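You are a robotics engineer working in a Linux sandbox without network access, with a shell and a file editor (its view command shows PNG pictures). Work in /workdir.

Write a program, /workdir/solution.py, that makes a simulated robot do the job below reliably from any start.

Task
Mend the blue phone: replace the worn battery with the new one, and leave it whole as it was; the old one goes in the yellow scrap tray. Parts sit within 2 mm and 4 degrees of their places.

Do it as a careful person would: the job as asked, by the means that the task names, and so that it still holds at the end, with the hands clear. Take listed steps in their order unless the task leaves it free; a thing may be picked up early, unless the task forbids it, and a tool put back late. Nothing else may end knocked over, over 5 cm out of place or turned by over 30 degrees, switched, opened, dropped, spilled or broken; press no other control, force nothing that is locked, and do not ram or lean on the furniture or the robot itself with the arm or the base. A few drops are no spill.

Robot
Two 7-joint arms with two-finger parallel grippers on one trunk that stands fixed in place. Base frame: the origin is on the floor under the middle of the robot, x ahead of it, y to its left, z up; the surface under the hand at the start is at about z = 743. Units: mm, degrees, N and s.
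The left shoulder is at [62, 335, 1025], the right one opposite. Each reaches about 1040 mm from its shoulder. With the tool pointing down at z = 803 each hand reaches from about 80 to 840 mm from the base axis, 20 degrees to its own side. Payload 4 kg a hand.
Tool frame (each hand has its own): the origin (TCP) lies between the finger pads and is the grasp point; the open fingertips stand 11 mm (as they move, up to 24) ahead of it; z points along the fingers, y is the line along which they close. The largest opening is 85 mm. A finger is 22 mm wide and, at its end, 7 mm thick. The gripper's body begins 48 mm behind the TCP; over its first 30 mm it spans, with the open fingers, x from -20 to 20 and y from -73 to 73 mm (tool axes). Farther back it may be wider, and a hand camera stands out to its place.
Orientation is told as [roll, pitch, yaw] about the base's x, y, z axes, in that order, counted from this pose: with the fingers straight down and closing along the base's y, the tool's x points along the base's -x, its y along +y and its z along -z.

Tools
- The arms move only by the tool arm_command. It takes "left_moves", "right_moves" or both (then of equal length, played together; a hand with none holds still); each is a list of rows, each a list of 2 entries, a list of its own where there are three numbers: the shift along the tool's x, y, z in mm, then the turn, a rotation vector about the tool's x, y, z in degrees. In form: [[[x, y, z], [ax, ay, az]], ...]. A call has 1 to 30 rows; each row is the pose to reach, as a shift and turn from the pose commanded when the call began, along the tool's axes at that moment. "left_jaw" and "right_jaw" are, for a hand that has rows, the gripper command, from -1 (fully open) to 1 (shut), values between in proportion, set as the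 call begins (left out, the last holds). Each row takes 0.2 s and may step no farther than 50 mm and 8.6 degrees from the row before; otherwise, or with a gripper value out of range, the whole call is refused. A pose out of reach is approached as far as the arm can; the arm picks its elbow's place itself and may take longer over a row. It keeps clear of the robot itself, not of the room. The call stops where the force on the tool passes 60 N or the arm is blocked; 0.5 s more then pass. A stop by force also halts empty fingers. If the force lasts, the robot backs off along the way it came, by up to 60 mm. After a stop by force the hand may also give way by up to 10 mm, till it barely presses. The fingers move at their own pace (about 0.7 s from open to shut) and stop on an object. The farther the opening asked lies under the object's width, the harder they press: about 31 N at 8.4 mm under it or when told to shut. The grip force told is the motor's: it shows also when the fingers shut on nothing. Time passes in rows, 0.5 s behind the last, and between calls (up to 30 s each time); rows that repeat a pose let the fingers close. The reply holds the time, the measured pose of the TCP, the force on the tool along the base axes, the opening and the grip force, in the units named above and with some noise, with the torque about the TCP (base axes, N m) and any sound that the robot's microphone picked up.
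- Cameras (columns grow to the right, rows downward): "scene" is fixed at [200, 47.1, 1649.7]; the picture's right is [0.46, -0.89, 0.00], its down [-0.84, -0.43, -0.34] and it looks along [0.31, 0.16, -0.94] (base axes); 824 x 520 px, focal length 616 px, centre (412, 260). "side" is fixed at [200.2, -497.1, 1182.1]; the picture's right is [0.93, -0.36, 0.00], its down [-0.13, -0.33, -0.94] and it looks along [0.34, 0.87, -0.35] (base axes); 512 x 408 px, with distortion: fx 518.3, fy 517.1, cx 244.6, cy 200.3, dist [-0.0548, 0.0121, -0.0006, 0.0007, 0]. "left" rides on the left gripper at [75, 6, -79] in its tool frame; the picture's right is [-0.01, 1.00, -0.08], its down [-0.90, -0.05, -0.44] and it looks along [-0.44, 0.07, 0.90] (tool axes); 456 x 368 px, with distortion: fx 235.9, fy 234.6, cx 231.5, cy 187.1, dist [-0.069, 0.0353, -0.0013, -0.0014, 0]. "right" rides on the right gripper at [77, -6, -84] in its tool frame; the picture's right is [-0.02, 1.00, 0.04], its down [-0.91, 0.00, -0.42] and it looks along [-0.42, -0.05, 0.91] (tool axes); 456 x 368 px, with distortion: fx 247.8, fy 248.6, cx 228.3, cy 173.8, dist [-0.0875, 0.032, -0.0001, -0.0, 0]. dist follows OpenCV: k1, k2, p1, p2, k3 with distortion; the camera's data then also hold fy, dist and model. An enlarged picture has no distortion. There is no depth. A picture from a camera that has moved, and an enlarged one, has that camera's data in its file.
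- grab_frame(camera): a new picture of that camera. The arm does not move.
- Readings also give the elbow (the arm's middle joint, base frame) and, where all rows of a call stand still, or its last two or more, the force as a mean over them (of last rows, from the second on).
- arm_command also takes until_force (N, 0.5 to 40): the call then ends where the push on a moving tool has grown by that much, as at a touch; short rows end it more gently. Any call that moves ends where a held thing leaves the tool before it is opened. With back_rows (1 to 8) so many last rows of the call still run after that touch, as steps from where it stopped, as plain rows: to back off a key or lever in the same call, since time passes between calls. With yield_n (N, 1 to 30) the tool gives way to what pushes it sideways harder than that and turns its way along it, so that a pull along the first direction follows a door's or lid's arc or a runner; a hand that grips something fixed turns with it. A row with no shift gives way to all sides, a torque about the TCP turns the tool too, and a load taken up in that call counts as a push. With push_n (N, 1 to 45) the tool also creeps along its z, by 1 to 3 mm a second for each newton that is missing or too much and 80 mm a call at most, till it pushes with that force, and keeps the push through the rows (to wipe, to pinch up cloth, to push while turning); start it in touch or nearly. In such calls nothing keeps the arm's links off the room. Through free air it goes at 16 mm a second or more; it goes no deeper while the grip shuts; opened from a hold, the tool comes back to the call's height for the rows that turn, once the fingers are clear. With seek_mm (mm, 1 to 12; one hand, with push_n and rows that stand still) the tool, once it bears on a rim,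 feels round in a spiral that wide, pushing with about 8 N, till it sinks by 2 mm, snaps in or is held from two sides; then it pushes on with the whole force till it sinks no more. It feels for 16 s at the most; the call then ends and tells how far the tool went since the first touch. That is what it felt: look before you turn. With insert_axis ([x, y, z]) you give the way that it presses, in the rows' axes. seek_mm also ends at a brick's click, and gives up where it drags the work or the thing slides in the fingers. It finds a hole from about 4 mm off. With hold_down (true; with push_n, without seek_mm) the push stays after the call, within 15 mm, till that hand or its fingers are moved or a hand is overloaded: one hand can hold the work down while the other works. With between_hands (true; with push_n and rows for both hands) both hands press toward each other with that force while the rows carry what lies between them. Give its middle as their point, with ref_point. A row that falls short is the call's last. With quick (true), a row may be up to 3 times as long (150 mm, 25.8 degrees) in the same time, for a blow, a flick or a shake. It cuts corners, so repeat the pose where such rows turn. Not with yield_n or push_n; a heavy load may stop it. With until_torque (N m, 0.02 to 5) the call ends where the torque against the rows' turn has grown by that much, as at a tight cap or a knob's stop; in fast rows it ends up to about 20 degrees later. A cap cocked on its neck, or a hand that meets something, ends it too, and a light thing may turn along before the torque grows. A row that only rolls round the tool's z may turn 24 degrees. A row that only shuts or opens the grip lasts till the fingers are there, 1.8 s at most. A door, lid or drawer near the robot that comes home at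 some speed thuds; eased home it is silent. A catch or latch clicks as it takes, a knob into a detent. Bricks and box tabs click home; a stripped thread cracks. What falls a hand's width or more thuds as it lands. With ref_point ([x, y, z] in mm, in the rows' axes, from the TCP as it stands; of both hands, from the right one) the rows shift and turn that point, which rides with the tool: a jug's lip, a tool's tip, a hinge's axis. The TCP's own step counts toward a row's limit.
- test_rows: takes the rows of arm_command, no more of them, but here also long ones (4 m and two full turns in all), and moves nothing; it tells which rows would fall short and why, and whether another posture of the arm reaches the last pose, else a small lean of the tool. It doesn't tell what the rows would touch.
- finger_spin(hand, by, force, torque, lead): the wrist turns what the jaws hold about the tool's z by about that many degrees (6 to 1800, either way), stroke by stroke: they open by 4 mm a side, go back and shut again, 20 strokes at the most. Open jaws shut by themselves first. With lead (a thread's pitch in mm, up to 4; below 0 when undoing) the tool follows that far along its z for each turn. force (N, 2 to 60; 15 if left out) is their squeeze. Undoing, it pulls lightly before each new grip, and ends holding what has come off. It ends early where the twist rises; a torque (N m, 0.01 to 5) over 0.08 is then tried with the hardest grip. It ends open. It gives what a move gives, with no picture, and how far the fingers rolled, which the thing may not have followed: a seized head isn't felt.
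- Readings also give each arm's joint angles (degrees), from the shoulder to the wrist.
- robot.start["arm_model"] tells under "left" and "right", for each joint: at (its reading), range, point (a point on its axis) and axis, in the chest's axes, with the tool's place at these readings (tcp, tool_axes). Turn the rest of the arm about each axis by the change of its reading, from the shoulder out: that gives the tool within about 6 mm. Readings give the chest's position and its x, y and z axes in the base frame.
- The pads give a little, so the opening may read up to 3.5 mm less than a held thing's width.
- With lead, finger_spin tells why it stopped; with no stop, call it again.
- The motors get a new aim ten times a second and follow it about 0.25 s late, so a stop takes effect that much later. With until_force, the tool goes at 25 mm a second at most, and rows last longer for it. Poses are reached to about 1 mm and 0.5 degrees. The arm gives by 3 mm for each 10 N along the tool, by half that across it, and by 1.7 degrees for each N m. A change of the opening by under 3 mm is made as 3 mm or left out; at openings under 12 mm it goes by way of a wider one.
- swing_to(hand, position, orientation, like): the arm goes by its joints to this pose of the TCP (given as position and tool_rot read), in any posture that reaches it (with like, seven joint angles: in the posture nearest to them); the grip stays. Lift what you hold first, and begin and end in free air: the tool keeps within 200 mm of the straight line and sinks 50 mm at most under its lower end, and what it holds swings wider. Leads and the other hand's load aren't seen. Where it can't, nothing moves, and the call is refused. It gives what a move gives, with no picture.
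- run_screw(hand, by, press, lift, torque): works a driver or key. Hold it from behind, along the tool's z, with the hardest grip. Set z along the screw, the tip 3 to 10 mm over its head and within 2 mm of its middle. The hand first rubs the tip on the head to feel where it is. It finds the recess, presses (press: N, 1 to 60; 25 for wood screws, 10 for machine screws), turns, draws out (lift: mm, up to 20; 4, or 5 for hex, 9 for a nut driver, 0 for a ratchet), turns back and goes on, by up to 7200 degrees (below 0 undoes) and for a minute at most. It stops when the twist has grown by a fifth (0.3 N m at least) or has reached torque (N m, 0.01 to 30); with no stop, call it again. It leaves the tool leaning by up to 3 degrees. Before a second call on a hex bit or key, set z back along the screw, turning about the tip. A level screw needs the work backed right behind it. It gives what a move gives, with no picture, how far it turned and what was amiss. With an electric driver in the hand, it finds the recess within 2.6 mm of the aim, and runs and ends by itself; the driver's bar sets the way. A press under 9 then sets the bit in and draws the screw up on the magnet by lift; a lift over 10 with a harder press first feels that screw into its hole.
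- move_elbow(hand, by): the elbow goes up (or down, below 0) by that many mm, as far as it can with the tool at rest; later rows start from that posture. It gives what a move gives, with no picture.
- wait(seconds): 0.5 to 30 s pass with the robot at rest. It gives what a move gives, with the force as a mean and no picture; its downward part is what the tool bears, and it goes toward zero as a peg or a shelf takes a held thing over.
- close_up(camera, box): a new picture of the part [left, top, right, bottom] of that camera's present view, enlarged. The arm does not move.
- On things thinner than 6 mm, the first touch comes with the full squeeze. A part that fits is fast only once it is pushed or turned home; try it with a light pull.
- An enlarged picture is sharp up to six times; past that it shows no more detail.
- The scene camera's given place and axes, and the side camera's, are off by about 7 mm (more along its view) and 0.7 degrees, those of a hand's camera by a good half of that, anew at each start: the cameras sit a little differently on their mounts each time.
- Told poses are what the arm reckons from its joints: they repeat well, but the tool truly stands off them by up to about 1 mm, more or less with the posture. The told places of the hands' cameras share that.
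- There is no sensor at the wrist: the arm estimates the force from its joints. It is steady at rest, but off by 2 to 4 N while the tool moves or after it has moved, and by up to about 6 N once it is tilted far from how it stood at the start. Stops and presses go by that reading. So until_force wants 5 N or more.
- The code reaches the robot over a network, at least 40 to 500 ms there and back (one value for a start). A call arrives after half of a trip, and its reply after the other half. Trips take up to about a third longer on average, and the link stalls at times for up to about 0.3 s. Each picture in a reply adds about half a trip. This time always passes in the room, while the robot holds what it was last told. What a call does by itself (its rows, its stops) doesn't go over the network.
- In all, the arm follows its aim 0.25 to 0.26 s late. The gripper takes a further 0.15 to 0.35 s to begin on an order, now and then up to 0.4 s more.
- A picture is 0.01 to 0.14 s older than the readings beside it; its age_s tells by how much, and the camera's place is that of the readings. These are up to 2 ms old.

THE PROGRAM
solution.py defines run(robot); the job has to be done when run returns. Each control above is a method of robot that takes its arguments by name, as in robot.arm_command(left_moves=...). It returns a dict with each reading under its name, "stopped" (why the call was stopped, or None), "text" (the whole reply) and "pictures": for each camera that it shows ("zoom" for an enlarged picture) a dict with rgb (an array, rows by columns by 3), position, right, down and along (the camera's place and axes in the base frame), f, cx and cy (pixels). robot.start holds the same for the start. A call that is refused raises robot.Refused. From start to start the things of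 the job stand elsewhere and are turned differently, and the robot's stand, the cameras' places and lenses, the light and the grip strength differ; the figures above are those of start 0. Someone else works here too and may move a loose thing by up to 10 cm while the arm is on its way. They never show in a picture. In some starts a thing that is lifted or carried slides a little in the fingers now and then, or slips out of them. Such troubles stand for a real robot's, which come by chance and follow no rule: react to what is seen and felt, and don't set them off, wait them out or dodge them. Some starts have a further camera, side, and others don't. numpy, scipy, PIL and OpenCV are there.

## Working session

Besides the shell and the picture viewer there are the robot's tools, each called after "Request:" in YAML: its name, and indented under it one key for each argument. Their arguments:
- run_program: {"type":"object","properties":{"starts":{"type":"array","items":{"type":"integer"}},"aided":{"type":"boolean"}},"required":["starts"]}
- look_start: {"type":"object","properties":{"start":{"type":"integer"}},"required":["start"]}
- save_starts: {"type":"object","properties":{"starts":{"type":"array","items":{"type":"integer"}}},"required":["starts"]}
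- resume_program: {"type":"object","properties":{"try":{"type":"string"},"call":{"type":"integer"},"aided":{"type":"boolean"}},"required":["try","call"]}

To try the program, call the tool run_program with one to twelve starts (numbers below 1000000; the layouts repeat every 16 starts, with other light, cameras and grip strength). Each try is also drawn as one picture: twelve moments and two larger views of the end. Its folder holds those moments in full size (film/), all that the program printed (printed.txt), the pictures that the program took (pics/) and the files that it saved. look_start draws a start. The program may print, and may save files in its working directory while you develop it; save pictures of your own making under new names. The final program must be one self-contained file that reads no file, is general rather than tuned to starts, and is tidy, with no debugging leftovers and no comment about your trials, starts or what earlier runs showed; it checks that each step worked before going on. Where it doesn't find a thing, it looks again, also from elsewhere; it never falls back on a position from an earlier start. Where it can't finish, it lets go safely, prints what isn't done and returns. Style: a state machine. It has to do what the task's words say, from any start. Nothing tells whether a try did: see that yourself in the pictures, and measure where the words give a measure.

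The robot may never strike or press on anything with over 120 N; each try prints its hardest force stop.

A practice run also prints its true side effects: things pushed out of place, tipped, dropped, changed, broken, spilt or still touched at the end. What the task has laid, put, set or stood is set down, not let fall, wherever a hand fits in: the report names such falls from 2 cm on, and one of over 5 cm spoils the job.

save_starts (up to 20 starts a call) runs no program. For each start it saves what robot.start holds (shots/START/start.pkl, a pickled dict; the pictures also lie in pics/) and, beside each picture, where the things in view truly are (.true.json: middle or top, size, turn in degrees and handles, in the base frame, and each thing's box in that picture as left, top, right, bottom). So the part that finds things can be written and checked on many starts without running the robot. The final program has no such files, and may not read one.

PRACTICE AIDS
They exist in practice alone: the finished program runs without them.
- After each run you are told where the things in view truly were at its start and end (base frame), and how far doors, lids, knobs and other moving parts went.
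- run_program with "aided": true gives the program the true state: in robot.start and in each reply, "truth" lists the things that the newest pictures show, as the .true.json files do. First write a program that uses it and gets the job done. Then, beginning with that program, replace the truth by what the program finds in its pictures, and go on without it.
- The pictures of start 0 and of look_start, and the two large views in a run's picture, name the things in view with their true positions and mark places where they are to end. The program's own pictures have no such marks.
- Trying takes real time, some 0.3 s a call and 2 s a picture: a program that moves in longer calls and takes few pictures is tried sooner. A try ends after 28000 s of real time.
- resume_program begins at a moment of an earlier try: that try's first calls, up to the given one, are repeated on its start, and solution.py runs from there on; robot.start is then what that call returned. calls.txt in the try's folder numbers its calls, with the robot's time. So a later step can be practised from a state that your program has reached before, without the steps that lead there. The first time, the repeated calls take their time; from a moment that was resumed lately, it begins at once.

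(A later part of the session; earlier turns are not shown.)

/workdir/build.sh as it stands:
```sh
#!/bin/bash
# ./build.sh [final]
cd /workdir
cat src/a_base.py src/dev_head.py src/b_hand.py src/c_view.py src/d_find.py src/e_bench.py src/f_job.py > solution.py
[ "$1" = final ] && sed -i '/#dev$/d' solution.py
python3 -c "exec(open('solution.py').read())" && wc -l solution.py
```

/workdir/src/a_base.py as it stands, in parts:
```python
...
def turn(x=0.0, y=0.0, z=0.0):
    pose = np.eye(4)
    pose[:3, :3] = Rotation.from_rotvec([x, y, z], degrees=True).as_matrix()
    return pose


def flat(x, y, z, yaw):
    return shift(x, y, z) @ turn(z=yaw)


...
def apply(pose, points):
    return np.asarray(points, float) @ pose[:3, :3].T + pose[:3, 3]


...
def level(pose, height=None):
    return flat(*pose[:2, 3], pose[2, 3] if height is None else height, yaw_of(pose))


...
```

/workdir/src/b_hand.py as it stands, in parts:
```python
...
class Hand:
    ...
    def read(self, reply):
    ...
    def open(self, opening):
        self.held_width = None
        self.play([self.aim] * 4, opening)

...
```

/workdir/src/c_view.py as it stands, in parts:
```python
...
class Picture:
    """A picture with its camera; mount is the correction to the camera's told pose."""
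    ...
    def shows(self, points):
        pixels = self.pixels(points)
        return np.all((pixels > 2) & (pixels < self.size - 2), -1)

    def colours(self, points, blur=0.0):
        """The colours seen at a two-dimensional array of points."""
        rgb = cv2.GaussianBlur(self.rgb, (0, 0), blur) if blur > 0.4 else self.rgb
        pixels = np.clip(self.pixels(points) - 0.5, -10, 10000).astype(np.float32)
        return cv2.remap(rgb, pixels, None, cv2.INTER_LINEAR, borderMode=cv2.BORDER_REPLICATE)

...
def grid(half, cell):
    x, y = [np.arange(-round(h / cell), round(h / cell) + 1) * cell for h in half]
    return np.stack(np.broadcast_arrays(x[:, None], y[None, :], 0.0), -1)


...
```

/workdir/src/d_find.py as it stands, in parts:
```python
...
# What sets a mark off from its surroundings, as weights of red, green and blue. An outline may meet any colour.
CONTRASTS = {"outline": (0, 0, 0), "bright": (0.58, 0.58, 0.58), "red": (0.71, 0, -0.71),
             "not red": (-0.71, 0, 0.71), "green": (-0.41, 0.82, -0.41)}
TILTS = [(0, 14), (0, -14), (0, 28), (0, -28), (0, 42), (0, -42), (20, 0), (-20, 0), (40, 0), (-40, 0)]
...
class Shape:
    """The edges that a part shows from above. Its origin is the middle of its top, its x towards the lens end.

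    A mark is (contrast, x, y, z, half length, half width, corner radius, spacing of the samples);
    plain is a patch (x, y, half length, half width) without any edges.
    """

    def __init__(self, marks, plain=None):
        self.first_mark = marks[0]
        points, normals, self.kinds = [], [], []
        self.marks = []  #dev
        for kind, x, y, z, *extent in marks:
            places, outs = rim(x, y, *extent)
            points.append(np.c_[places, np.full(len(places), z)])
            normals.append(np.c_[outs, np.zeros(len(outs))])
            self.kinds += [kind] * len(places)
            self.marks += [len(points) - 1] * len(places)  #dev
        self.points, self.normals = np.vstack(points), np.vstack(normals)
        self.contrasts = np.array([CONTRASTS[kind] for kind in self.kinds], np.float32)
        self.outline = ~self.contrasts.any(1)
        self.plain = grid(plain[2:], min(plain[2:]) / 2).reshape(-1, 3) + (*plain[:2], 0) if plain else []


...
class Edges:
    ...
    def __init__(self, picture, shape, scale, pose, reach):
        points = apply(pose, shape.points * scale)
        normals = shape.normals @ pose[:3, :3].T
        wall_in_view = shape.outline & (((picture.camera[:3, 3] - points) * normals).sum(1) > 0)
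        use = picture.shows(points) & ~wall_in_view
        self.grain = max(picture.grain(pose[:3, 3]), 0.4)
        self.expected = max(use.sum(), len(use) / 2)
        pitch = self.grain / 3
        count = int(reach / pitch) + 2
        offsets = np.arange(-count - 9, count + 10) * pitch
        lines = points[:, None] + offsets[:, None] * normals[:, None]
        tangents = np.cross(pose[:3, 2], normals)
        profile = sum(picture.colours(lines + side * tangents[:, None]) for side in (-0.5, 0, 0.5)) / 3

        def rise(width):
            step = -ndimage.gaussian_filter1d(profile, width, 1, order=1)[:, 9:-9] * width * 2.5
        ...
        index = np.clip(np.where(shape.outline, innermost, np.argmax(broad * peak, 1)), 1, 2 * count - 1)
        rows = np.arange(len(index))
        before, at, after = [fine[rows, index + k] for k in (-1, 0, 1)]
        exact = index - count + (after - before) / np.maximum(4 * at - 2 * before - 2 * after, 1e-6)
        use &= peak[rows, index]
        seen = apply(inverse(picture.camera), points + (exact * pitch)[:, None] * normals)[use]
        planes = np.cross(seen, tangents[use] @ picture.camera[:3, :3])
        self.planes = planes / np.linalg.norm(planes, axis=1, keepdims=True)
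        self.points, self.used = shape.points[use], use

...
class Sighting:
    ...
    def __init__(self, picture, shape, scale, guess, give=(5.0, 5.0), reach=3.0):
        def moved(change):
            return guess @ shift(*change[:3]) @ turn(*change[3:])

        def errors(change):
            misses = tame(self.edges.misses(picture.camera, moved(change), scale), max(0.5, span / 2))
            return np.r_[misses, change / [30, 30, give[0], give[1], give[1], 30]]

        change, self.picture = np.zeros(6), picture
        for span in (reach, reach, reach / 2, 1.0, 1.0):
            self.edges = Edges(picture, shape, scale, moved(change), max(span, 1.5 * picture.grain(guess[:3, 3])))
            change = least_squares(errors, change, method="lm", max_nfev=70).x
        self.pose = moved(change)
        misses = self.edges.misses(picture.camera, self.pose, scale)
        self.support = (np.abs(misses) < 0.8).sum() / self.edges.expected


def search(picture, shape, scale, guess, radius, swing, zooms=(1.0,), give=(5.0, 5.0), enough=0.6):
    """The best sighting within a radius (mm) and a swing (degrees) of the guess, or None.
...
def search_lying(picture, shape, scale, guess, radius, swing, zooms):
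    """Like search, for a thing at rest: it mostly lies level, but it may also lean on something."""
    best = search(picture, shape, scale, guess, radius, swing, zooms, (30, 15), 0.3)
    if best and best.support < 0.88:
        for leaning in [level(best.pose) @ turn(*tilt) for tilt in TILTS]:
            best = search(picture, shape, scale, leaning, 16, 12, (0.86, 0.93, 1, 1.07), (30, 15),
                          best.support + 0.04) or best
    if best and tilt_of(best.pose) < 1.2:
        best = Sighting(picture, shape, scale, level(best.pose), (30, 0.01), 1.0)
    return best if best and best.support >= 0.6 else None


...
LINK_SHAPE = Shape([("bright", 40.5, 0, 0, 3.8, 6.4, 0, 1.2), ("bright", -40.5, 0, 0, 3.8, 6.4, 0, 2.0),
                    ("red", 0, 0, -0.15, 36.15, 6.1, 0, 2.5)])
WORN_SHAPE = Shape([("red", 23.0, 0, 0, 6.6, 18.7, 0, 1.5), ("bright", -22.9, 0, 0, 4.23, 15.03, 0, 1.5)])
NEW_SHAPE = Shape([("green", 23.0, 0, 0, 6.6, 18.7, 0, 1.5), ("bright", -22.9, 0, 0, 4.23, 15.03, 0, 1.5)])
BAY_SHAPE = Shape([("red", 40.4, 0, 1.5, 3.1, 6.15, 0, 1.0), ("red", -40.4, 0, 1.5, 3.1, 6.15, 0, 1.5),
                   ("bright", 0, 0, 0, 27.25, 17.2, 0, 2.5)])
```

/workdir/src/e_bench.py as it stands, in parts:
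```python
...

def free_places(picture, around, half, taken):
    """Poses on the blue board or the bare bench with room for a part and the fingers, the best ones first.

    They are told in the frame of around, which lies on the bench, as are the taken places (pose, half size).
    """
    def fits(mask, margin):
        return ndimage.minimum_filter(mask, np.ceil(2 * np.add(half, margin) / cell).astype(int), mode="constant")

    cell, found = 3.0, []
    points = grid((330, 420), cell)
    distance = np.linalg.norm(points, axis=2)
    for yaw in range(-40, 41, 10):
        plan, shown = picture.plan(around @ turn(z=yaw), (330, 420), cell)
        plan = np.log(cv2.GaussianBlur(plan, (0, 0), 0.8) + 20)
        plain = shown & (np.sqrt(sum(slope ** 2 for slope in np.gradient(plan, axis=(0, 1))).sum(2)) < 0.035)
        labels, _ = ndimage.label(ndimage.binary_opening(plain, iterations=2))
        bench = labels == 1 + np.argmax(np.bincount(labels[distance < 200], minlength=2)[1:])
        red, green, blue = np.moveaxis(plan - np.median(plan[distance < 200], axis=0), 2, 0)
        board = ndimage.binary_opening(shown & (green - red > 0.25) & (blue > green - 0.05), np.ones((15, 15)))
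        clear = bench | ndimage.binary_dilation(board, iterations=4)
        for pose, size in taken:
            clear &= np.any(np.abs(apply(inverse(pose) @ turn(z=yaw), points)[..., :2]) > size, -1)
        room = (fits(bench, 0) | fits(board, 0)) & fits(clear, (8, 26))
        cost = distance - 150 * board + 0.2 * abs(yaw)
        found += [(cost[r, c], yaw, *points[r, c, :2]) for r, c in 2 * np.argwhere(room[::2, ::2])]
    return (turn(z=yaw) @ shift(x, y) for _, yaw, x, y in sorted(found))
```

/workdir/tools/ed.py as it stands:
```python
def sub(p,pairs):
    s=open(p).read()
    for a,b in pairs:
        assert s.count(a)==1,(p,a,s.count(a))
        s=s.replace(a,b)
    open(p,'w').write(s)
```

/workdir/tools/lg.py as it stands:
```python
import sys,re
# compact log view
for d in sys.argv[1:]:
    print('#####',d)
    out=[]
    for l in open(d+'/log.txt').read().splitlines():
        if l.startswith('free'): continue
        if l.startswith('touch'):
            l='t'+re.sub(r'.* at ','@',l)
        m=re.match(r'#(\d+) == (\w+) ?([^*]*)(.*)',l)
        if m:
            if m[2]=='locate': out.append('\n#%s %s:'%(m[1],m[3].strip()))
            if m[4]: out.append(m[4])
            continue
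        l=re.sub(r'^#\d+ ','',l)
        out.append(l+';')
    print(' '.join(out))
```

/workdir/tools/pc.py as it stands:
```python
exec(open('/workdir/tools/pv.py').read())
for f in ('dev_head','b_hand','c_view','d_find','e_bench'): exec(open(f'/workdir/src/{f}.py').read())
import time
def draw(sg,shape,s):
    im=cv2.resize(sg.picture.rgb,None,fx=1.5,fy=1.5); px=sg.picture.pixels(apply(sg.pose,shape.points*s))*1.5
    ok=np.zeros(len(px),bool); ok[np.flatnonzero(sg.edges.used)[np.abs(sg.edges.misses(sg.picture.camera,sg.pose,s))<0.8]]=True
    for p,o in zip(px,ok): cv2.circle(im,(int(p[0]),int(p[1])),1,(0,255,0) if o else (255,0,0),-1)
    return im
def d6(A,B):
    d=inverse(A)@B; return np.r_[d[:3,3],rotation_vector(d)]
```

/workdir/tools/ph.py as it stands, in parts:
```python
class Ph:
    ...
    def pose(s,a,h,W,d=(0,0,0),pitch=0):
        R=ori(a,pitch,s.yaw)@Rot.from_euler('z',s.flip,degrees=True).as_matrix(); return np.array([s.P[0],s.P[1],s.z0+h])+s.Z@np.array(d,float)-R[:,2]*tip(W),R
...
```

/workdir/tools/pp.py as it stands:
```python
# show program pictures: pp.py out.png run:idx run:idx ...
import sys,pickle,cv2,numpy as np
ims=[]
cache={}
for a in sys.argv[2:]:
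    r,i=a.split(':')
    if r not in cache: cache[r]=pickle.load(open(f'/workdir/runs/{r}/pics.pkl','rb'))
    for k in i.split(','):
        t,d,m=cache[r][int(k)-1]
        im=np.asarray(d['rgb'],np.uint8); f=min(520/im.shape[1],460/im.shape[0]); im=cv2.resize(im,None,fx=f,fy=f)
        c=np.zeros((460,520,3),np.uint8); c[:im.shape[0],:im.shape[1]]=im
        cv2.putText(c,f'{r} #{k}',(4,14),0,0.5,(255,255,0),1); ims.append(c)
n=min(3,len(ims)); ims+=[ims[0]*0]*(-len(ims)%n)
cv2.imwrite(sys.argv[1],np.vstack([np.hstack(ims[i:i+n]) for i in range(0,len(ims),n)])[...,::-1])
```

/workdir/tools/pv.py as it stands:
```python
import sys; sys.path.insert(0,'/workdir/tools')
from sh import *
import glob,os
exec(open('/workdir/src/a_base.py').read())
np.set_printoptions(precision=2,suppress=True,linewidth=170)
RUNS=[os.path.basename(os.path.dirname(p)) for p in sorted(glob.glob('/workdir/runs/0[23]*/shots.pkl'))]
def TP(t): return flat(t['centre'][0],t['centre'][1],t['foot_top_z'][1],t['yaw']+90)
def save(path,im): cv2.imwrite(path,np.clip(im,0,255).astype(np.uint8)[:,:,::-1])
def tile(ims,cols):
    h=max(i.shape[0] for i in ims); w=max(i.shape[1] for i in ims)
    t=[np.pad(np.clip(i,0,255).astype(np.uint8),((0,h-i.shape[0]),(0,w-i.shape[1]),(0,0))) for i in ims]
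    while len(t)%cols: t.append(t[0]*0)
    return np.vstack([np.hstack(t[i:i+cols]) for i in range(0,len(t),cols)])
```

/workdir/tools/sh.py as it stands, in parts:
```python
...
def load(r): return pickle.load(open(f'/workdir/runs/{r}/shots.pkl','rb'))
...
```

```bash
cd /workdir && for s in 0 12 9 15; do echo == $s; grep -E "DROP|search [0-9]" runs/037_start$s/log.txt | head -16 | tr '\n' ' '; echo; done; grep -E "touch|free|grip" runs/037_start12/log.txt | tail -14 | sed -E 's/\[.*\]//' | tr '\n' ';'
```

```text
== 0
#9 DROP (37.8 -33.0 11.9 -43.3) #11 search 1.00 (51.4 -97.3 -19.5 16.0 13.1 -86.8) #14 DROP (-50.8 -24.6 11.9 -34.5) #18 DROP (12.7 -48.0 11.9 -32.8) #22 DROP (-84.9 41.2 11.9 -18.7) #27 DROP (-61.6 34.8 11.9 -4.2) #31 DROP (-43.8 38.8 11.9 -17.3) #36 search 0.64 (-106.9 -12.5 56.7 5.1 23.5 2.7) #42 search 0.68 (-96.2 -8.2 29.8 7.0 27.3 4.3) #48 search 0.68 (-96.4 -8.4 29.9 6.9 27.0 4.6) #54 search 0.67 (-96.6 -8.4 29.9 7.0 26.4 4.5) #60 search 0.68 (-96.6 -8.4 30.7 7.0 27.3 4.1) #66 search 0.67 (-96.5 -8.2 29.6 6.9 26.6 4.3) #72 search 0.68 (-96.8 -8.5 30.7 7.0 26.7 4.4) #78 search 0.67 (-96.6 -8.4 31.0 7.0 27.4 4.0) #84 search 0.67 (-96.8 -8.5 30.7 6.9 26.6 4.6) 
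== 12
#9 DROP (-23.2 25.7 12.1 -25.5) #13 DROP (-22.1 -35.6 12.1 45.0) #17 DROP (-65.3 51.8 12.1 31.1) #21 DROP (-23.7 51.8 12.1 7.1) #23 search 1.00 (-28.0 65.5 -24.0 -2.8 -2.7 -16.8) #26 DROP (-14.5 -27.0 12.1 1.5) #31 search 1.00 (6.4 70.5 -24.9 -2.1 10.8 .1) #34 DROP (-4.1 -34.4 12.1 -18.4) #36 search 1.00 (-3.5 -73.8 -28.0 11.3 -1.4 -1.2) #39 DROP (-54.5 45.1 12.1 46.7) #41 search 1.00 (-72.2 70.0 -31.7 2.7 -2.0 16.1) 
== 9
#9 DROP (-60.5 37.1 11.8 32.7) #11 search 1.00 (-69.1 55.3 -25.2 -15.2 .4 1.6) #14 DROP (-41.9 50.7 11.8 -54.2) #18 DROP (-45.1 54.7 11.8 -2.3) #22 DROP (10.9 -101.4 11.8 -156.6) #24 search 1.00 (2.6 -89.7 -30.2 -.6 2.7 -163.0) #27 DROP (35.7 -37.5 11.8 16.6) #29 search 1.00 (50.9 -70.7 -29.4 -2.5 -.3 -12.4) #41 DROP (-18.1 -44.9 11.8 -4.5) #43 search 1.00 (-23.1 -74.4 -24.3 1.2 -8.9 23.3) #46 DROP (-54.2 -27.5 11.8 -56.8) #50 DROP (14.1 39.5 11.8 -48.1) #54 DROP (-3.8 -38.0 11.8 8.5) #56 search 0.99 (-12.2 -42.1 -11.4 59.9 -5.0 9.0) #59 DROP (-83.5 51.0 11.8 -13.9) 
== 15
#9 DROP (-9.6 31.2 11.7 57.3) #11 search 0.99 (-41.7 49.2 -12.4 -37.2 14.2 39.4) #14 DROP (6.2 36.8 11.7 -35.0) #16 search 1.00 (30.0 54.6 -23.2 -15.7 3.4 8.0) #19 DROP (-152.3 -93.9 11.7 -15.5) #23 search 0.87 (-69.4 -35.7 40.5 7.3 -3.5 3.9) 
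#42 grip -2.2 2N;touch  3.6 at 19.2 F10;free  miss (.3 .4 -1.6 -.3 .1 -.1);#44 grip -2.2 2N;touch  2.6 at 8.3 F7;touch  3.7 at 7.9 F7;free  miss (-.2 .7 -1.8 -.3 -.1 .2);#47 grip -2.2 3N;touch  3.8 at 19.4 F11;touch  2.5 at 8.1 F7;touch  2.3 at 8.0 F6;touch  3.9 at 19.4 F10;free  miss (-.3 1.6 -1.3 -.3 -.1 -.1);#52 grip -2.2 3N;
```

```bash
cd /workdir && python3 tools/pp.py /tmp/a.png 037_start0:33 037_start12:41,44 037_start9:31 037_start15:21,22; grep -A30 "#29 search" runs/037_start9/log.txt | grep -E "touch|free" | cut -c1-150;  grep -A3 "#41 search" runs/037_start12/log.txt
```

```text
touch [-0.5 -0.7 -0.7 -1.1 -0.9 -0.4] 1.8 at 18.4 F4
touch [-1.  -0.9 -0.9 -0.3 -0.4 -0.3  1. ] 3.4 at 17.3 F7
touch [-1.3 -0.8 -0.9 -0.4 -0.5 -1.   1.2] 3.6 at 17.5 F7
touch [-1.  -0.3 -1.2 -1.4 -0.6 -0.9 -1.1 -0.4] 1.7 at 13.0 F5
touch [-0.7 -0.9 -0.2  0.3] 2.3 at 23.9 F5
touch [-1.1 -0.7 -0.5 -0.9 -0.6 -0.9] 1.5 at 18.0 F5
#41 search 1.00 (-72.2 70.0 -31.7 2.7 -2.0 16.1)
#42 == pick new battery>bench
free [-0.5  0.  -0.2 -0.4 -0.5 -0.3  0.  -0.2  0.  -0.4 -0.2 -0.1  0.1  0.2  0.8  1.5] miss (.3 .6 -1.6 -.1 .1 0)
#42 grip -2.2 2N
```

View /tmp/a.png

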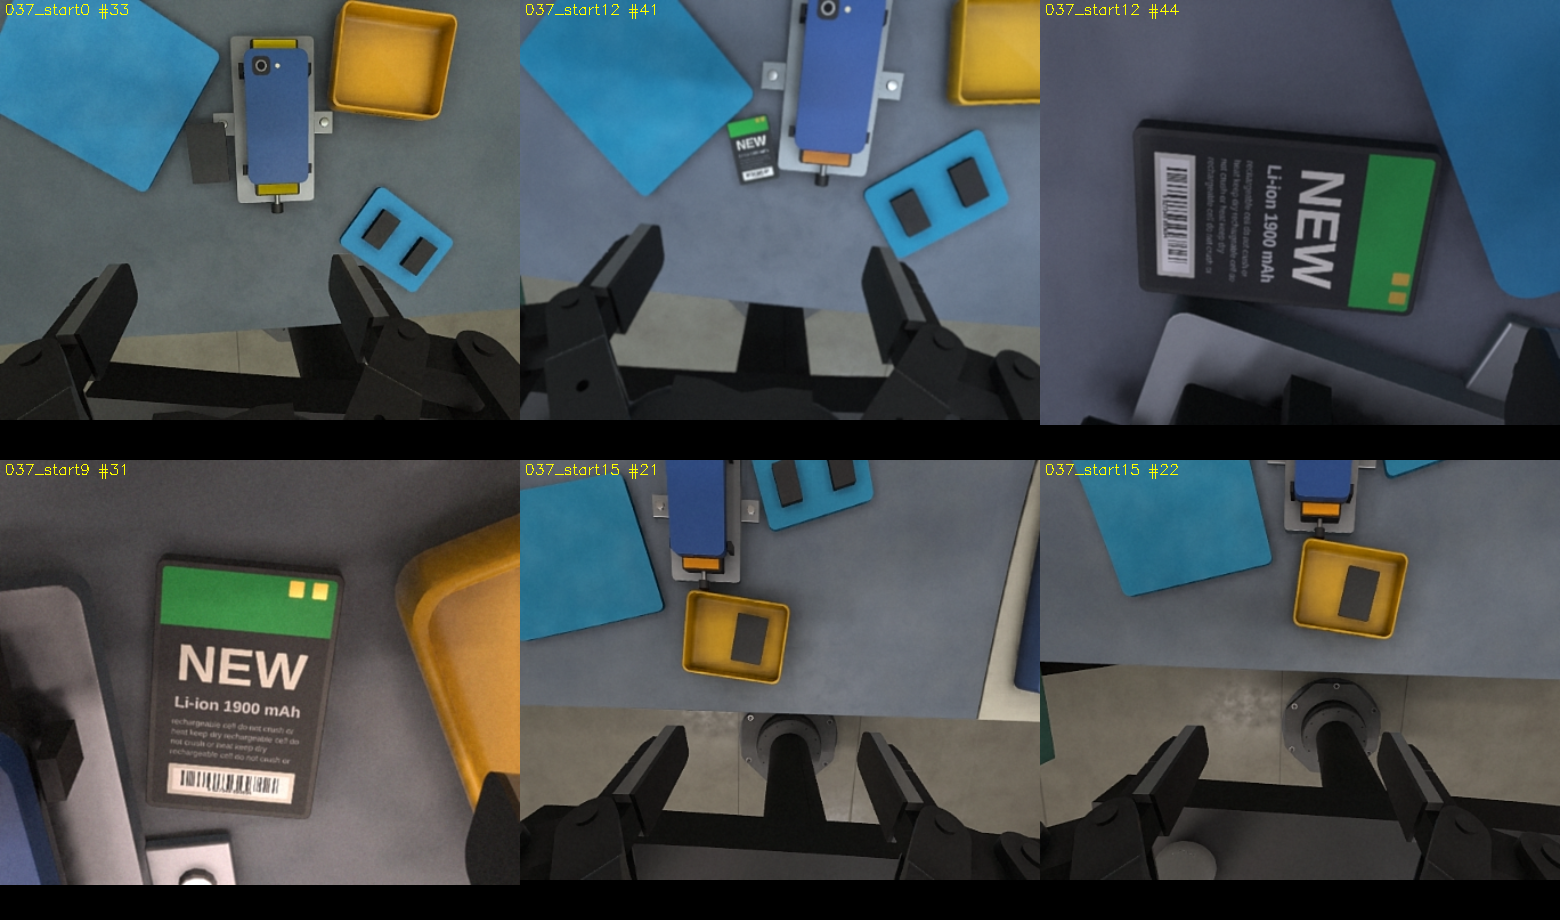

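```bash
cd /workdir && sed -i 's/return best if best and best.support >= 0.6 else None/return best if best and best.support >= 0.72 else None/' src/d_find.py && ./build.sh && tail -8 solution.py
```

```text
1284 solution.py


def run(robot):
    try:  #dev
        return Job(robot).run()  #dev
    finally:  #dev
        say('end'); open('log.txt', 'w').write('\n'.join(LOG) + '\n'); pickle.dump(PICS, open('pics.pkl', 'wb'))  #dev
    Job(robot).run()
```

Request:
run_program:
  starts: [104,105,106,107,108,109,110,111]

```text
start 104: the program ran to its end; ended at 724 s after 701 calls; force stops 0; side effects: none; picture: runs/038_start104/film.png
truly, at the start (base frame, mm): new battery middle [786.0, -45.0, 750.0], turned -120.0 degrees; phone chassis middle [697.0, 68.0, 763.0], turned -78.0 degrees; blue back cover middle [697.0, 68.0, 767.0], turned -78.0 degrees; scrap top [601.0, -116.0, 738.0], turned -46.0 degrees; yellow scrap tray middle [601.0, -116.0, 747.0], turned -46.0 degrees; blue parts board middle [619.0, 241.0, 737.0], turned 60.0 degrees; white keymat middle [635.0, 494.0, 750.0], turned -32.0 degrees; silver arrow pad middle [567.0, 532.0, 750.0], turned -32.0 degrees
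truly, at the end (base frame, mm): new battery middle [687.0, 66.0, 765.0], turned -78.0 degrees; phone chassis middle [697.0, 68.0, 763.0], turned -78.0 degrees; amber flex link middle [687.0, 66.0, 766.0], turned -79.0 degrees; blue back cover middle [697.0, 68.0, 767.0], turned -78.0 degrees; worn battery middle [600.0, -113.0, 740.0], turned 134.0 degrees; scrap top [600.0, -116.0, 738.0], turned -46.0 degrees; yellow scrap tray middle [600.0, -116.0, 747.0], turned -46.0 degrees; blue parts board middle [619.0, 241.0, 737.0], turned 60.0 degrees; small battery board middle [785.0, -78.0, 740.0], turned -97.0 degrees; leaflet middle [927.0, 149.0, 862.0], turned -69.0 degrees
The battery is replaced, the phone is closed and the worn battery lies in the tray.

start 105: the program ran to its end; ended at 763 s after 654 calls; force stops 0; side effects: none; picture: runs/038_start105/film.png
truly, at the start (base frame, mm): new battery middle [606.0, 5.0, 748.0], turned 129.0 degrees; phone chassis middle [694.0, 198.0, 761.0], turned -80.0 degrees; blue back cover middle [694.0, 198.0, 764.0], turned -80.0 degrees; scrap top [768.0, 38.0, 736.0], turned -65.0 degrees; blue parts board middle [603.0, 376.0, 735.0], turned -119.0 degrees; small battery board middle [622.0, -19.0, 739.0], turned -51.0 degrees; small display middle [592.0, 669.0, 747.0], turned -101.0 degrees; clear screen lens middle [529.0, 681.0, 746.0], turned -101.0 degrees; white keymat middle [466.0, 694.0, 748.0], turned -101.0 degrees
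truly, at the end (base frame, mm): new battery middle [684.0, 196.0, 762.0], turned -80.0 degrees; phone chassis middle [694.0, 198.0, 761.0], turned -80.0 degrees; amber flex link middle [684.0, 197.0, 764.0], turned -80.0 degrees; blue back cover middle [694.0, 199.0, 764.0], turned -80.0 degrees; worn battery middle [767.0, 40.0, 739.0], turned -96.0 degrees; scrap top [768.0, 38.0, 736.0], turned -65.0 degrees; small battery board middle [622.0, -19.0, 739.0], turned -51.0 degrees; blue parts board middle [603.0, 376.0, 735.0], turned -119.0 degrees; yellow scrap tray middle [768.0, 38.0, 745.0], turned -65.0 degrees; leaflet middle [932.0, 273.0, 868.0], turned -87.0 degrees
The battery is replaced, the phone is closed and the worn battery lies in the tray.

start 106: the program ran to its end; ended at 1001 s after 797 calls; force stops 0; side effects: none; picture: runs/038_start106/film.png
truly, at the start (base frame, mm): new battery middle [519.0, 7.0, 749.0], turned 69.0 degrees; phone chassis middle [689.0, 27.0, 763.0], turned -95.0 degrees; blue back cover middle [689.0, 27.0, 767.0], turned -95.0 degrees; scrap top [709.0, -118.0, 737.0], turned -84.0 degrees; small battery board middle [517.0, -26.0, 740.0], turned -90.0 degrees; yellow scrap tray middle [709.0, -118.0, 746.0], turned -84.0 degrees; blue cleaning caddy middle [557.0, -494.0, 755.0], turned -73.0 degrees; blue parts board middle [672.0, 253.0, 737.0], turned -96.0 degrees
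truly, at the end (base frame, mm): new battery middle [680.0, 28.0, 765.0], turned -96.0 degrees; phone chassis middle [689.0, 27.0, 763.0], turned -95.0 degrees; amber flex link middle [679.0, 28.0, 766.0], turned -96.0 degrees; black inner frame middle [689.0, 27.0, 766.0], turned -95.0 degrees; blue back cover middle [689.0, 27.0, 767.0], turned -96.0 degrees; worn battery middle [712.0, -119.0, 740.0], turned -113.0 degrees; scrap top [709.0, -118.0, 737.0], turned -84.0 degrees; small battery board middle [517.0, -26.0, 740.0], turned -90.0 degrees; yellow scrap tray middle [709.0, -118.0, 746.0], turned -84.0 degrees; blue parts board middle [672.0, 253.0, 737.0], turned -96.0 degrees; blue cleaning caddy middle [557.0, -494.0, 755.0], turned -73.0 degrees; leaflet middle [935.0, 57.0, 873.0], turned -92.0 degrees
fasten: the flex link does not sit right
The battery is replaced, the phone is closed and the worn battery lies in the tray.

start 107: the program ran to its end; ended at 786 s after 756 calls; force stops 0; side effects: none; picture: runs/038_start107/film.png
truly, at the start (base frame, mm): new battery middle [723.0, -322.0, 753.0], turned 81.0 degrees; phone chassis middle [713.0, -130.0, 766.0], turned -98.0 degrees; blue back cover middle [713.0, -130.0, 770.0], turned -98.0 degrees; scrap top [587.0, -270.0, 740.0], turned 71.0 degrees; blue cleaning caddy middle [586.0, -602.0, 756.0], turned -98.0 degrees; yellow scrap tray middle [587.0, -270.0, 749.0], turned 71.0 degrees; blue parts board middle [724.0, 87.0, 740.0], turned -66.0 degrees; small battery board middle [730.0, -295.0, 743.0], turned 75.0 degrees; small display middle [716.0, 294.0, 751.0], turned -147.0 degrees
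truly, at the end (base frame, mm): new battery middle [703.0, -128.0, 768.0], turned -98.0 degrees; phone chassis middle [713.0, -130.0, 766.0], turned -98.0 degrees; blue back cover middle [713.0, -130.0, 770.0], turned -99.0 degrees; worn battery middle [585.0, -271.0, 743.0], turned -109.0 degrees; scrap top [587.0, -270.0, 740.0], turned 71.0 degrees; yellow scrap tray middle [587.0, -270.0, 749.0], turned 71.0 degrees; small battery board middle [731.0, -294.0, 743.0], turned 75.0 degrees; blue parts board middle [724.0, 87.0, 740.0], turned -66.0 degrees; white keymat middle [644.0, 406.0, 753.0], turned -147.0 degrees; leaflet middle [966.0, -118.0, 871.0], turned -99.0 degrees
insert: the part is not between the fingers
looking for the new battery
The battery is replaced, the phone is closed and the worn battery lies in the tray.

start 108: the program ran to its end; ended at 702 s after 692 calls; force stops 0; side effects: none; picture: runs/038_start108/film.png
truly, at the start (base frame, mm): new battery middle [451.0, -148.0, 760.0], turned -62.0 degrees; phone chassis middle [578.0, -65.0, 774.0], turned -95.0 degrees; blue back cover middle [578.0, -65.0, 778.0], turned -95.0 degrees; scrap top [604.0, -232.0, 748.0], turned -87.0 degrees; small battery board middle [465.0, -177.0, 751.0], turned -59.0 degrees; blue parts board middle [589.0, 132.0, 747.0], turned -140.0 degrees; yellow scrap tray middle [604.0, -232.0, 756.0], turned -87.0 degrees; blue cleaning caddy middle [476.0, -543.0, 764.0], turned -95.0 degrees
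truly, at the end (base frame, mm): new battery middle [567.0, -64.0, 776.0], turned -95.0 degrees; phone chassis middle [578.0, -65.0, 774.0], turned -95.0 degrees; amber flex link middle [567.0, -64.0, 777.0], turned -95.0 degrees; black inner frame middle [578.0, -65.0, 777.0], turned -95.0 degrees; blue back cover middle [578.0, -65.0, 778.0], turned -95.0 degrees; worn battery middle [607.0, -231.0, 751.0], turned -117.0 degrees; scrap top [604.0, -232.0, 748.0], turned -87.0 degrees; small battery board middle [465.0, -177.0, 751.0], turned -59.0 degrees; blue parts board middle [589.0, 132.0, 747.0], turned -140.0 degrees; blue cleaning caddy middle [476.0, -543.0, 764.0], turned -95.0 degrees; yellow scrap tray middle [604.0, -232.0, 756.0], turned -87.0 degrees; white spray bottle middle [615.0, -711.0, 797.0], turned -95.0 degrees; leaflet middle [841.0, -95.0, 867.0], turned -92.0 degrees
The battery is replaced, the phone is closed and the worn battery lies in the tray.

start 109: the program ran to its end; ended at 789 s after 678 calls; force stops 0; side effects: none; picture: runs/038_start109/film.png
truly, at the start (base frame, mm): new battery middle [525.0, -65.0, 765.0], turned 118.0 degrees; phone chassis middle [638.0, 53.0, 779.0], turned -89.0 degrees; blue back cover middle [638.0, 53.0, 782.0], turned -89.0 degrees; scrap top [661.0, -100.0, 753.0], turned -88.0 degrees; blue parts board middle [604.0, 258.0, 752.0], turned -114.0 degrees; small battery board middle [536.0, -97.0, 756.0], turned -79.0 degrees; white keymat middle [609.0, 500.0, 765.0], turned -37.0 degrees; yellow scrap tray middle [661.0, -100.0, 762.0], turned -88.0 degrees; silver arrow pad middle [546.0, 543.0, 765.0], turned -37.0 degrees; clear screen lens middle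 [648.0, 550.0, 763.0], turned -37.0 degrees; wide parts board middle [588.0, 595.0, 755.0], turned -37.0 degrees
truly, at the end (base frame, mm): new battery middle [628.0, 52.0, 780.0], turned -89.0 degrees; phone chassis middle [638.0, 53.0, 779.0], turned -89.0 degrees; black inner frame middle [638.0, 53.0, 781.0], turned -89.0 degrees; blue back cover middle [638.0, 53.0, 782.0], turned -89.0 degrees; worn battery middle [661.0, -101.0, 756.0], turned -89.0 degrees; scrap top [661.0, -100.0, 753.0], turned -88.0 degrees; small battery board middle [536.0, -97.0, 756.0], turned -79.0 degrees; yellow scrap tray middle [661.0, -100.0, 762.0], turned -88.0 degrees; blue parts board middle [606.0, 259.0, 752.0], turned -114.0 degrees; blue cleaning caddy middle [597.0, -460.0, 769.0], turned -65.0 degrees; leaflet middle [895.0, 17.0, 884.0], turned -95.0 degrees
The battery is replaced, the phone is closed and the worn battery lies in the tray.

start 110: the program ran to its end; ended at 768 s after 690 calls; force stops 0; side effects: none; picture: runs/038_start110/film.png
truly, at the start (base frame, mm): new battery middle [547.0, 208.0, 762.0], turned 93.0 degrees; phone chassis middle [698.0, 283.0, 774.0], turned -78.0 degrees; blue back cover middle [698.0, 283.0, 777.0], turned -78.0 degrees; scrap top [769.0, 155.0, 751.0], turned -95.0 degrees; blue parts board middle [626.0, 511.0, 750.0], turned -112.0 degrees; clear screen lens middle [563.0, 730.0, 762.0], turned -120.0 degrees; small display middle [620.0, 697.0, 762.0], turned -120.0 degrees; white keymat middle [506.0, 764.0, 763.0], turned -120.0 degrees; small battery board middle [558.0, 173.0, 753.0], turned -68.0 degrees; red front cover middle [626.0, 782.0, 757.0], turned -120.0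 degrees; wide parts board middle [600.0, 795.0, 754.0], turned -120.0 degrees; silver arrow pad middle [541.0, 831.0, 763.0], turned -120.0 degrees; blue cleaning caddy middle [772.0, -193.0, 766.0], turned -74.0 degrees
truly, at the end (base frame, mm): new battery middle [689.0, 281.0, 775.0], turned -78.0 degrees; phone chassis middle [698.0, 283.0, 774.0], turned -78.0 degrees; amber flex link middle [689.0, 281.0, 776.0], turned -78.0 degrees; black inner frame middle [698.0, 283.0, 776.0], turned -78.0 degrees; blue back cover middle [698.0, 283.0, 777.0], turned -78.0 degrees; worn battery middle [768.0, 154.0, 753.0], turned -95.0 degrees; scrap top [769.0, 155.0, 751.0], turned -95.0 degrees; small battery board middle [558.0, 173.0, 753.0], turned -68.0 degrees; yellow scrap tray middle [769.0, 155.0, 760.0], turned -95.0 degrees; blue parts board middle [626.0, 511.0, 750.0], turned -112.0 degrees; leaflet middle [920.0, 453.0, 882.0], turned -73.0 degrees
The battery is replaced, the phone is closed and the worn battery lies in the tray.

start 111: the program ran to its end; ended at 712 s after 623 calls; force stops 0; side effects: none; picture: runs/038_start111/film.png
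truly, at the start (base frame, mm): new battery middle [659.0, 88.0, 750.0], turned -39.0 degrees; phone chassis middle [627.0, 175.0, 764.0], turned -87.0 degrees; blue back cover middle [627.0, 175.0, 767.0], turned -87.0 degrees; scrap top [479.0, 131.0, 739.0], turned -94.0 degrees; blue parts board middle [553.0, 335.0, 739.0], turned -73.0 degrees; white keymat middle [578.0, 589.0, 751.0], turned -75.0 degrees; clear screen lens middle [641.0, 606.0, 750.0], turned -75.0 degrees; yellow scrap tray middle [479.0, 131.0, 748.0], turned -94.0 degrees; silver arrow pad middle [554.0, 664.0, 751.0], turned -75.0 degrees; small display middle [704.0, 623.0, 750.0], turned -75.0 degrees; wide parts board middle [621.0, 681.0, 742.0], turned -75.0 degrees; red front cover middle [648.0, 690.0, 746.0], turned -75.0 degrees; small battery board middle [669.0, 53.0, 742.0], turned -69.0 degrees; leaflet middle [884.0, 165.0, 873.0], turned -89.0 degrees; blue cleaning caddy middle [590.0, -323.0, 757.0], turned -83.0 degrees
truly, at the end (base frame, mm): new battery middle [617.0, 175.0, 765.0], turned -88.0 degrees; phone chassis middle [627.0, 175.0, 764.0], turned -87.0 degrees; amber flex link middle [617.0, 175.0, 766.0], turned -88.0 degrees; black inner frame middle [627.0, 175.0, 766.0], turned -87.0 degrees; blue back cover middle [627.0, 175.0, 767.0], turned -87.0 degrees; worn battery middle [479.0, 130.0, 742.0], turned -94.0 degrees; scrap top [479.0, 131.0, 739.0], turned -94.0 degrees; yellow scrap tray middle [479.0, 131.0, 748.0], turned -94.0 degrees; blue parts board middle [553.0, 335.0, 739.0], turned -73.0 degrees; small battery board middle [669.0, 53.0, 742.0], turned -69.0 degrees; blue cleaning caddy middle [590.0, -323.0, 757.0], turned -83.0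 degrees; leaflet middle [884.0, 165.0, 873.0], turned -89.0 degrees
The battery is replaced, the phone is closed and the worn battery lies in the tray.
```

```bash
cd /workdir; mkdir -p keep && cp -r src keep/src_038; python3 tools/lg.py runs/038_start* | grep -E "cover>bench|frame>bench" | sed -E 's/seat \([^)]*\); //; s/held \([^)]*\)/held/; s/; t@[^;]*; released.*//; s/ T[0-9.]+//g; s/ F[0-9]+//g; s/grip [-0-9.]+ //g; s/(back|inner) //'; python3 tools/lg.py runs/038_start* | grep -E "link>seat" | sed -E 's/t@[^;]*; //g; s/.*opened/opened/; s/released \([^)]*\); //' | cut -c1-300; grep -h -B1 "== locate worn" runs/038*/log.txt | grep released
```

```text
#6 cover>bench: 87N; pry 5.0 *pop; 87N; held; rest 1.00 (.1 -.3 -.2 0)
#11 frame>bench: 86N; rock 4.0; rock 8.0; rock 12.0 *pop; 87N; held; rest 1.00 (.2 .2 0 .1)
#6 cover>bench: 66N; pry 5.0 *pop; 66N; held; rest 1.00 (0 -.2 -.3 .1)
#11 frame>bench: 66N; rock 4.0; rock 8.0; rock 12.0 *pop; 66N; held; rest 1.00 (0 .1 -.1 0)
#6 cover>bench: 26N; pry 5.0 *pop; 26N; held; rest 1.00 (.1 0 -.3 0)
#11 frame>bench: 26N; rock 4.0; rock 8.0; rock 12.0 *pop; 25N; held; rest 1.00 (-.2 0 -.1 0)
#6 cover>bench: 51N; pry 5.0 *pop; 51N; held; rest 1.00 (.2 0 .1 0)
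#11 frame>bench: 51N; rock 4.0; rock 8.0; rock 12.0 *pop; 51N; held; rest 1.00 (-.1 0 .2 0)
#6 cover>bench: 60N; pry 5.0 *pop; 60N; held; rest 1.00 (.1 -.7 -.2 -.1)
#11 frame>bench: 60N; rock 4.0; rock 8.0 *pop; 60N; held; rest 1.00 (-.2 -.2 0 0)
#6 cover>bench: 45N; pry 5.0 *pop; 45N; held; rest 1.00 (.2 -.3 -.1 0)
#11 frame>bench: 45N; rock 4.0; rock 8.0; rock 12.0 *pop; 45N; held; rest 1.00 (.1 -.2 0 0)
#6 cover>bench: 86N; pry 5.0 *pop; 86N; held; rest 1.00 (-.1 -.9 -.5 .1)
#11 frame>bench: 86N; rock 4.0; rock 8.0; rock 12.0; rock 16.0 *pop; 86N; held; rest 1.00 (-.3 -.1 -.2 0)
#6 cover>bench: 37N; pry 5.0 *pop; 36N; held; rest 1.00 (-.1 -.5 .2 .1)
#11 frame>bench: 37N; rock 4.0; rock 8.0 *pop; 37N; held; rest 1.00 (-.1 .2 .3 .1)
opened 2.0 0N; sits (0 -.5 1.2 0 0 -1.2); press F24 (-.6 .5 -1.7 0) *snap; press F51 (-.1 0 -.6 0); sits (.2 -.5 -.1 0 0 -1.2); 
opened 2.0 0N; sits (0 0 1.2 0 0 -.2); press F51 (-.1 .1 -.6 0) *snap; sits (-.2 -.1 0 0 0 .4); 
opened 1.9 0N; sits (0 -.2 1.2 0 0 -8.0); TROUBLE the flex link does not sit right; 
opened 1.9 0N; sits (-.4 -.4 1.2 0 0 -1.0); press F50 (0 -.2 -.8 0) *snap; sits (0 -.2 .1 0 0 -1.0); 
opened 2.2 0N; sits (-.3 .1 1.4 0 0 .2); press F7 (.3 -.1 -1.0 0) *snap; press F52 (0 -.1 -.8 0); sits (-.1 .3 .2 0 0 .3); 
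opened 2.0 0N; sits (0 .2 1.2 0 0 .1); press F8 (-.6 0 -1.1 0) *snap; press F53 (.1 .1 -.5 .1); sits (.2 -.1 .1 0 0 .1); 
opened 1.8 0N; sits (0 .1 1.0 0 0 -1.0); press F53 (0 .1 -.6 0) *snap; sits (0 -.1 -.2 0 0 -1.1); 
opened 2.3 0N; sits (.2 .2 .9 0 0 .4); press F16 (.3 -.3 -1.2 0) *snap; press F52 (1.0 -.2 -.7 0); sits (0 -.2 -.1 0 0 .2); 
opened 2.0 0N; sits (-.1 .2 0 0 0 -.9); press F52 (-.1 0 -.3 0); sits (-.1 .2 -.1 0 0 -.9); 
#28 released (.1 -.9 -.1 -.3 -.2 -.1)
#28 released (-2.9 .2 -7.4 .1 15.0 -.3)
#28 released (-1.8 -.4 -12.1 .5 20.2 .8)
#28 released (.1 -.2 .4 0 0 -.1)
#28 released (-2.5 .5 -10.5 .2 20.3 0)
#28 released (-.6 .1 -5.2 -.1 9.9 0)
#28 released (-.1 .2 -2.2 0 5.3 0)
#28 released (-.2 .2 -2.9 .1 -.3 -.2)
```

```bash
cd /workdir && python3 - <<'E'
exec(open('tools/ed.py').read())
sub('src/d_find.py',[
('''CONTRASTS = {"outline": (0, 0, 0), "bright": (0.58, 0.58, 0.58), "red": (0.71, 0, -0.71),
             "not red": (-0.71, 0, 0.71), "green": (-0.41, 0.82, -0.41)}''',
'''CONTRASTS = {"outline": (0, 0, 0), "bright": (0.58, 0.58, 0.58), "dark": (-0.58, -0.58, -0.58),
             "red": (0.71, 0, -0.71), "not red": (-0.71, 0, 0.71), "green": (-0.41, 0.82, -0.41)}'''),
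('''    plain is a patch (x, y, half length, half width) without any edges.
    """

    def __init__(self, marks, plain=None):
        self.first_mark = marks[0]
''','''    plain is a patch (x, y, half length, half width) without any edges;
    slab is the thickness of a part that shows only one colour, on its top as on its walls.
    """

    def __init__(self, marks, plain=None, slab=0.0):
        self.first_mark, self.slab = marks[0], slab
'''),
('''        points = apply(pose, shape.points * scale)
        normals = shape.normals @ pose[:3, :3].T
        wall_in_view = shape.outline & (((picture.camera[:3, 3] - points) * normals).sum(1) > 0)
        use = picture.shows(points) & ~wall_in_view
''','''        normals = shape.normals @ pose[:3, :3].T
        wall_in_view = ((picture.camera[:3, 3] - apply(pose, shape.points * scale)) * normals).sum(1) > 0
        model = shape.points - np.outer(wall_in_view, (0, 0, shape.slab))
        points = apply(pose, model * scale)
        use = picture.shows(points) & ~(wall_in_view & shape.outline)
'''),
('self.points, self.used = shape.points[use], use','self.points = model[use]\n        self.used = use  #dev'),
('''        self.support = (np.abs(misses) < 0.8).sum() / self.edges.expected
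''','''        self.support = (np.abs(misses) < 0.8).sum() / self.edges.expected
        if shape.slab and np.ptp(picture.colours(apply(self.pose, [shape.plain * scale]), 1.0), 1).max() > 40:
            self.support = 0.0
'''),
('''BAY_SHAPE =''','''BACK_SHAPE = Shape([("dark", 0, 0, 0, 31.2, 20.0, 1.5, 2.5)], plain=(0, 0, 24, 12), slab=4.5)
BAY_SHAPE ='''),
])
sub('src/e_bench.py',[
('''def free_places(''','''def surfaces(picture, around, half, cell):
    """Where the bare bench and where a blue board shows, on the grid round a pose that lies on the bench."""
    plan, shown = picture.plan(around, half, cell)
    plan = np.log(cv2.GaussianBlur(plan, (0, 0), 0.8) + 20)
    near = shown & (np.linalg.norm(grid(half, cell), axis=2) < 200)
    plain = shown & (np.sqrt(sum(slope ** 2 for slope in np.gradient(plan, axis=(0, 1))).sum(2)) < 0.035)
    labels, _ = ndimage.label(ndimage.binary_opening(plain, iterations=2))
    bench = labels == 1 + np.argmax(np.bincount(labels[near], minlength=2)[1:])
    red, green, blue = np.moveaxis(plan - np.median(plan[near], axis=0), 2, 0)
    board = ndimage.binary_opening(shown & (green - red > 0.25) & (blue > green - 0.05), np.ones((15, 15)))
    return bench, board


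def way_out(picture, pose, half):
    """The shift, in the frame of a part that lies on the bench, that leads most freely to open space."""
    def share(size, way):
        return free[np.all(np.abs(points - way) < size, -1)].mean()

    def merit(way):
        passage = np.mean([share(half, way * part) for part in (0.2, 0.4, 0.6, 0.8, 1)])
        return 2 * passage + share(half + 18, way) - np.linalg.norm(way) / 1000

    points = grid((200, 200), 3.0)[..., :2]
    free = surfaces(picture, pose, (200, 200), 3.0)[0] | np.all(np.abs(points) < half, -1)
    return max((turn(z=angle)[:2, 0] * length for angle in range(0, 360, 15) for length in (40, 60)), key=merit)


def free_places('''),
('''        plan, shown = picture.plan(around @ turn(z=yaw), (330, 420), cell)
        plan = np.log(cv2.GaussianBlur(plan, (0, 0), 0.8) + 20)
        plain = shown & (np.sqrt(sum(slope ** 2 for slope in np.gradient(plan, axis=(0, 1))).sum(2)) < 0.035)
        labels, _ = ndimage.label(ndimage.binary_opening(plain, iterations=2))
        bench = labels == 1 + np.argmax(np.bincount(labels[distance < 200], minlength=2)[1:])
        red, green, blue = np.moveaxis(plan - np.median(plan[distance < 200], axis=0), 2, 0)
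        board = ndimage.binary_opening(shown & (green - red > 0.25) & (blue > green - 0.05), np.ones((15, 15)))
''','''        bench, board = surfaces(picture, around @ turn(z=yaw), (330, 420), cell)
'''),
])
E
cat > tools/bk.py <<'E'
exec(open('/workdir/tools/pc.py').read())
import re
ims=[]
def get(r,k):
    P=pickle.load(open(f'/workdir/runs/{r}/pics.pkl','rb')); L=open(f'/workdir/runs/{r}/log.txt').read()
    return Picture(P[k-1][1],P[k-1][2]),float(re.search(r'cal s([\d.]+)',L)[1])
for r,ks,g in (('037_start0',(33,34,35,36),flat(500,300,758,0)),('037_start15',(21,22,23,24),flat(480,100,750,0)),('036_start12',(29,),flat(560,-140,760,0)),('036_start103',(40,),flat(650,100,762,0)),('037_start12',(41,),flat(560,-40,760,0))):
    for k in ks:
        pic,s=get(r,k); a=search_lying(pic,BACK_SHAPE,s,g,260,90,(0.96,1.02,1.1))
        print(r,k,a and (d6(np.eye(4),a.pose),round(a.support,2)))
for r,k,sh,g,b in (('037_start12',41,NEW_SHAPE,flat(516,12,752,0),744),('037_start9',29,NEW_SHAPE,flat(750,140,740,0),732),('036_start12',29,WORN_SHAPE,flat(566,-146,752,0),744),('036_start103',40,LINK_SHAPE,flat(670,184,752,0),747)):
    pic,s=get(r,k); a=search_lying(pic,sh,s,g,60,90,(0.96,1.02)); p=level(a.pose,b); half=np.array([31,20] if sh is not LINK_SHAPE else [45,7])*s
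    w=way_out(pic,p,half); im=pic.plan(p,(200,200),1.0)[0].copy(); m=cv2.resize(surfaces(pic,p,(200,200),3.0)[0].astype(np.uint8),im.shape[:2])>0
    im[m]=im[m]*0.7+(0,70,0); cv2.arrowedLine(im,(200,200),(int(200+w[1]),int(200+w[0])),(255,0,0),2); ims.append(im[::-1,::-1][50:350,50:350])
save('/tmp/a.png',tile(ims,4))
E
python3 tools/bk.py
```

```text
037_start0 33 (array([496.05, 322.55, 803.48,   8.23, -32.1 ,   8.82]), np.float64(0.78))
037_start0 34 None
037_start0 35 None
037_start0 36 (array([453.29, 286.98, 885.46,  25.28, -55.21,   7.86]), np.float64(0.91))
037_start15 21 (array([479.37, 115.32, 744.59,   0.  ,  -0.  ,  -6.97]), np.float64(1.0))
037_start15 22 (array([478.79, 116.25, 745.35,  -0.97,   1.45,  -7.27]), np.float64(1.0))
037_start15 23 (array([479.38, 115.22, 744.47,   1.25,   0.36,  -6.87]), np.float64(1.0))
037_start15 24 (array([474.46, 121.45, 738.01,  -0.85,  -2.18,  -7.61]), np.float64(1.0))
036_start12 29 None
036_start103 40 None
037_start12 41 None
```

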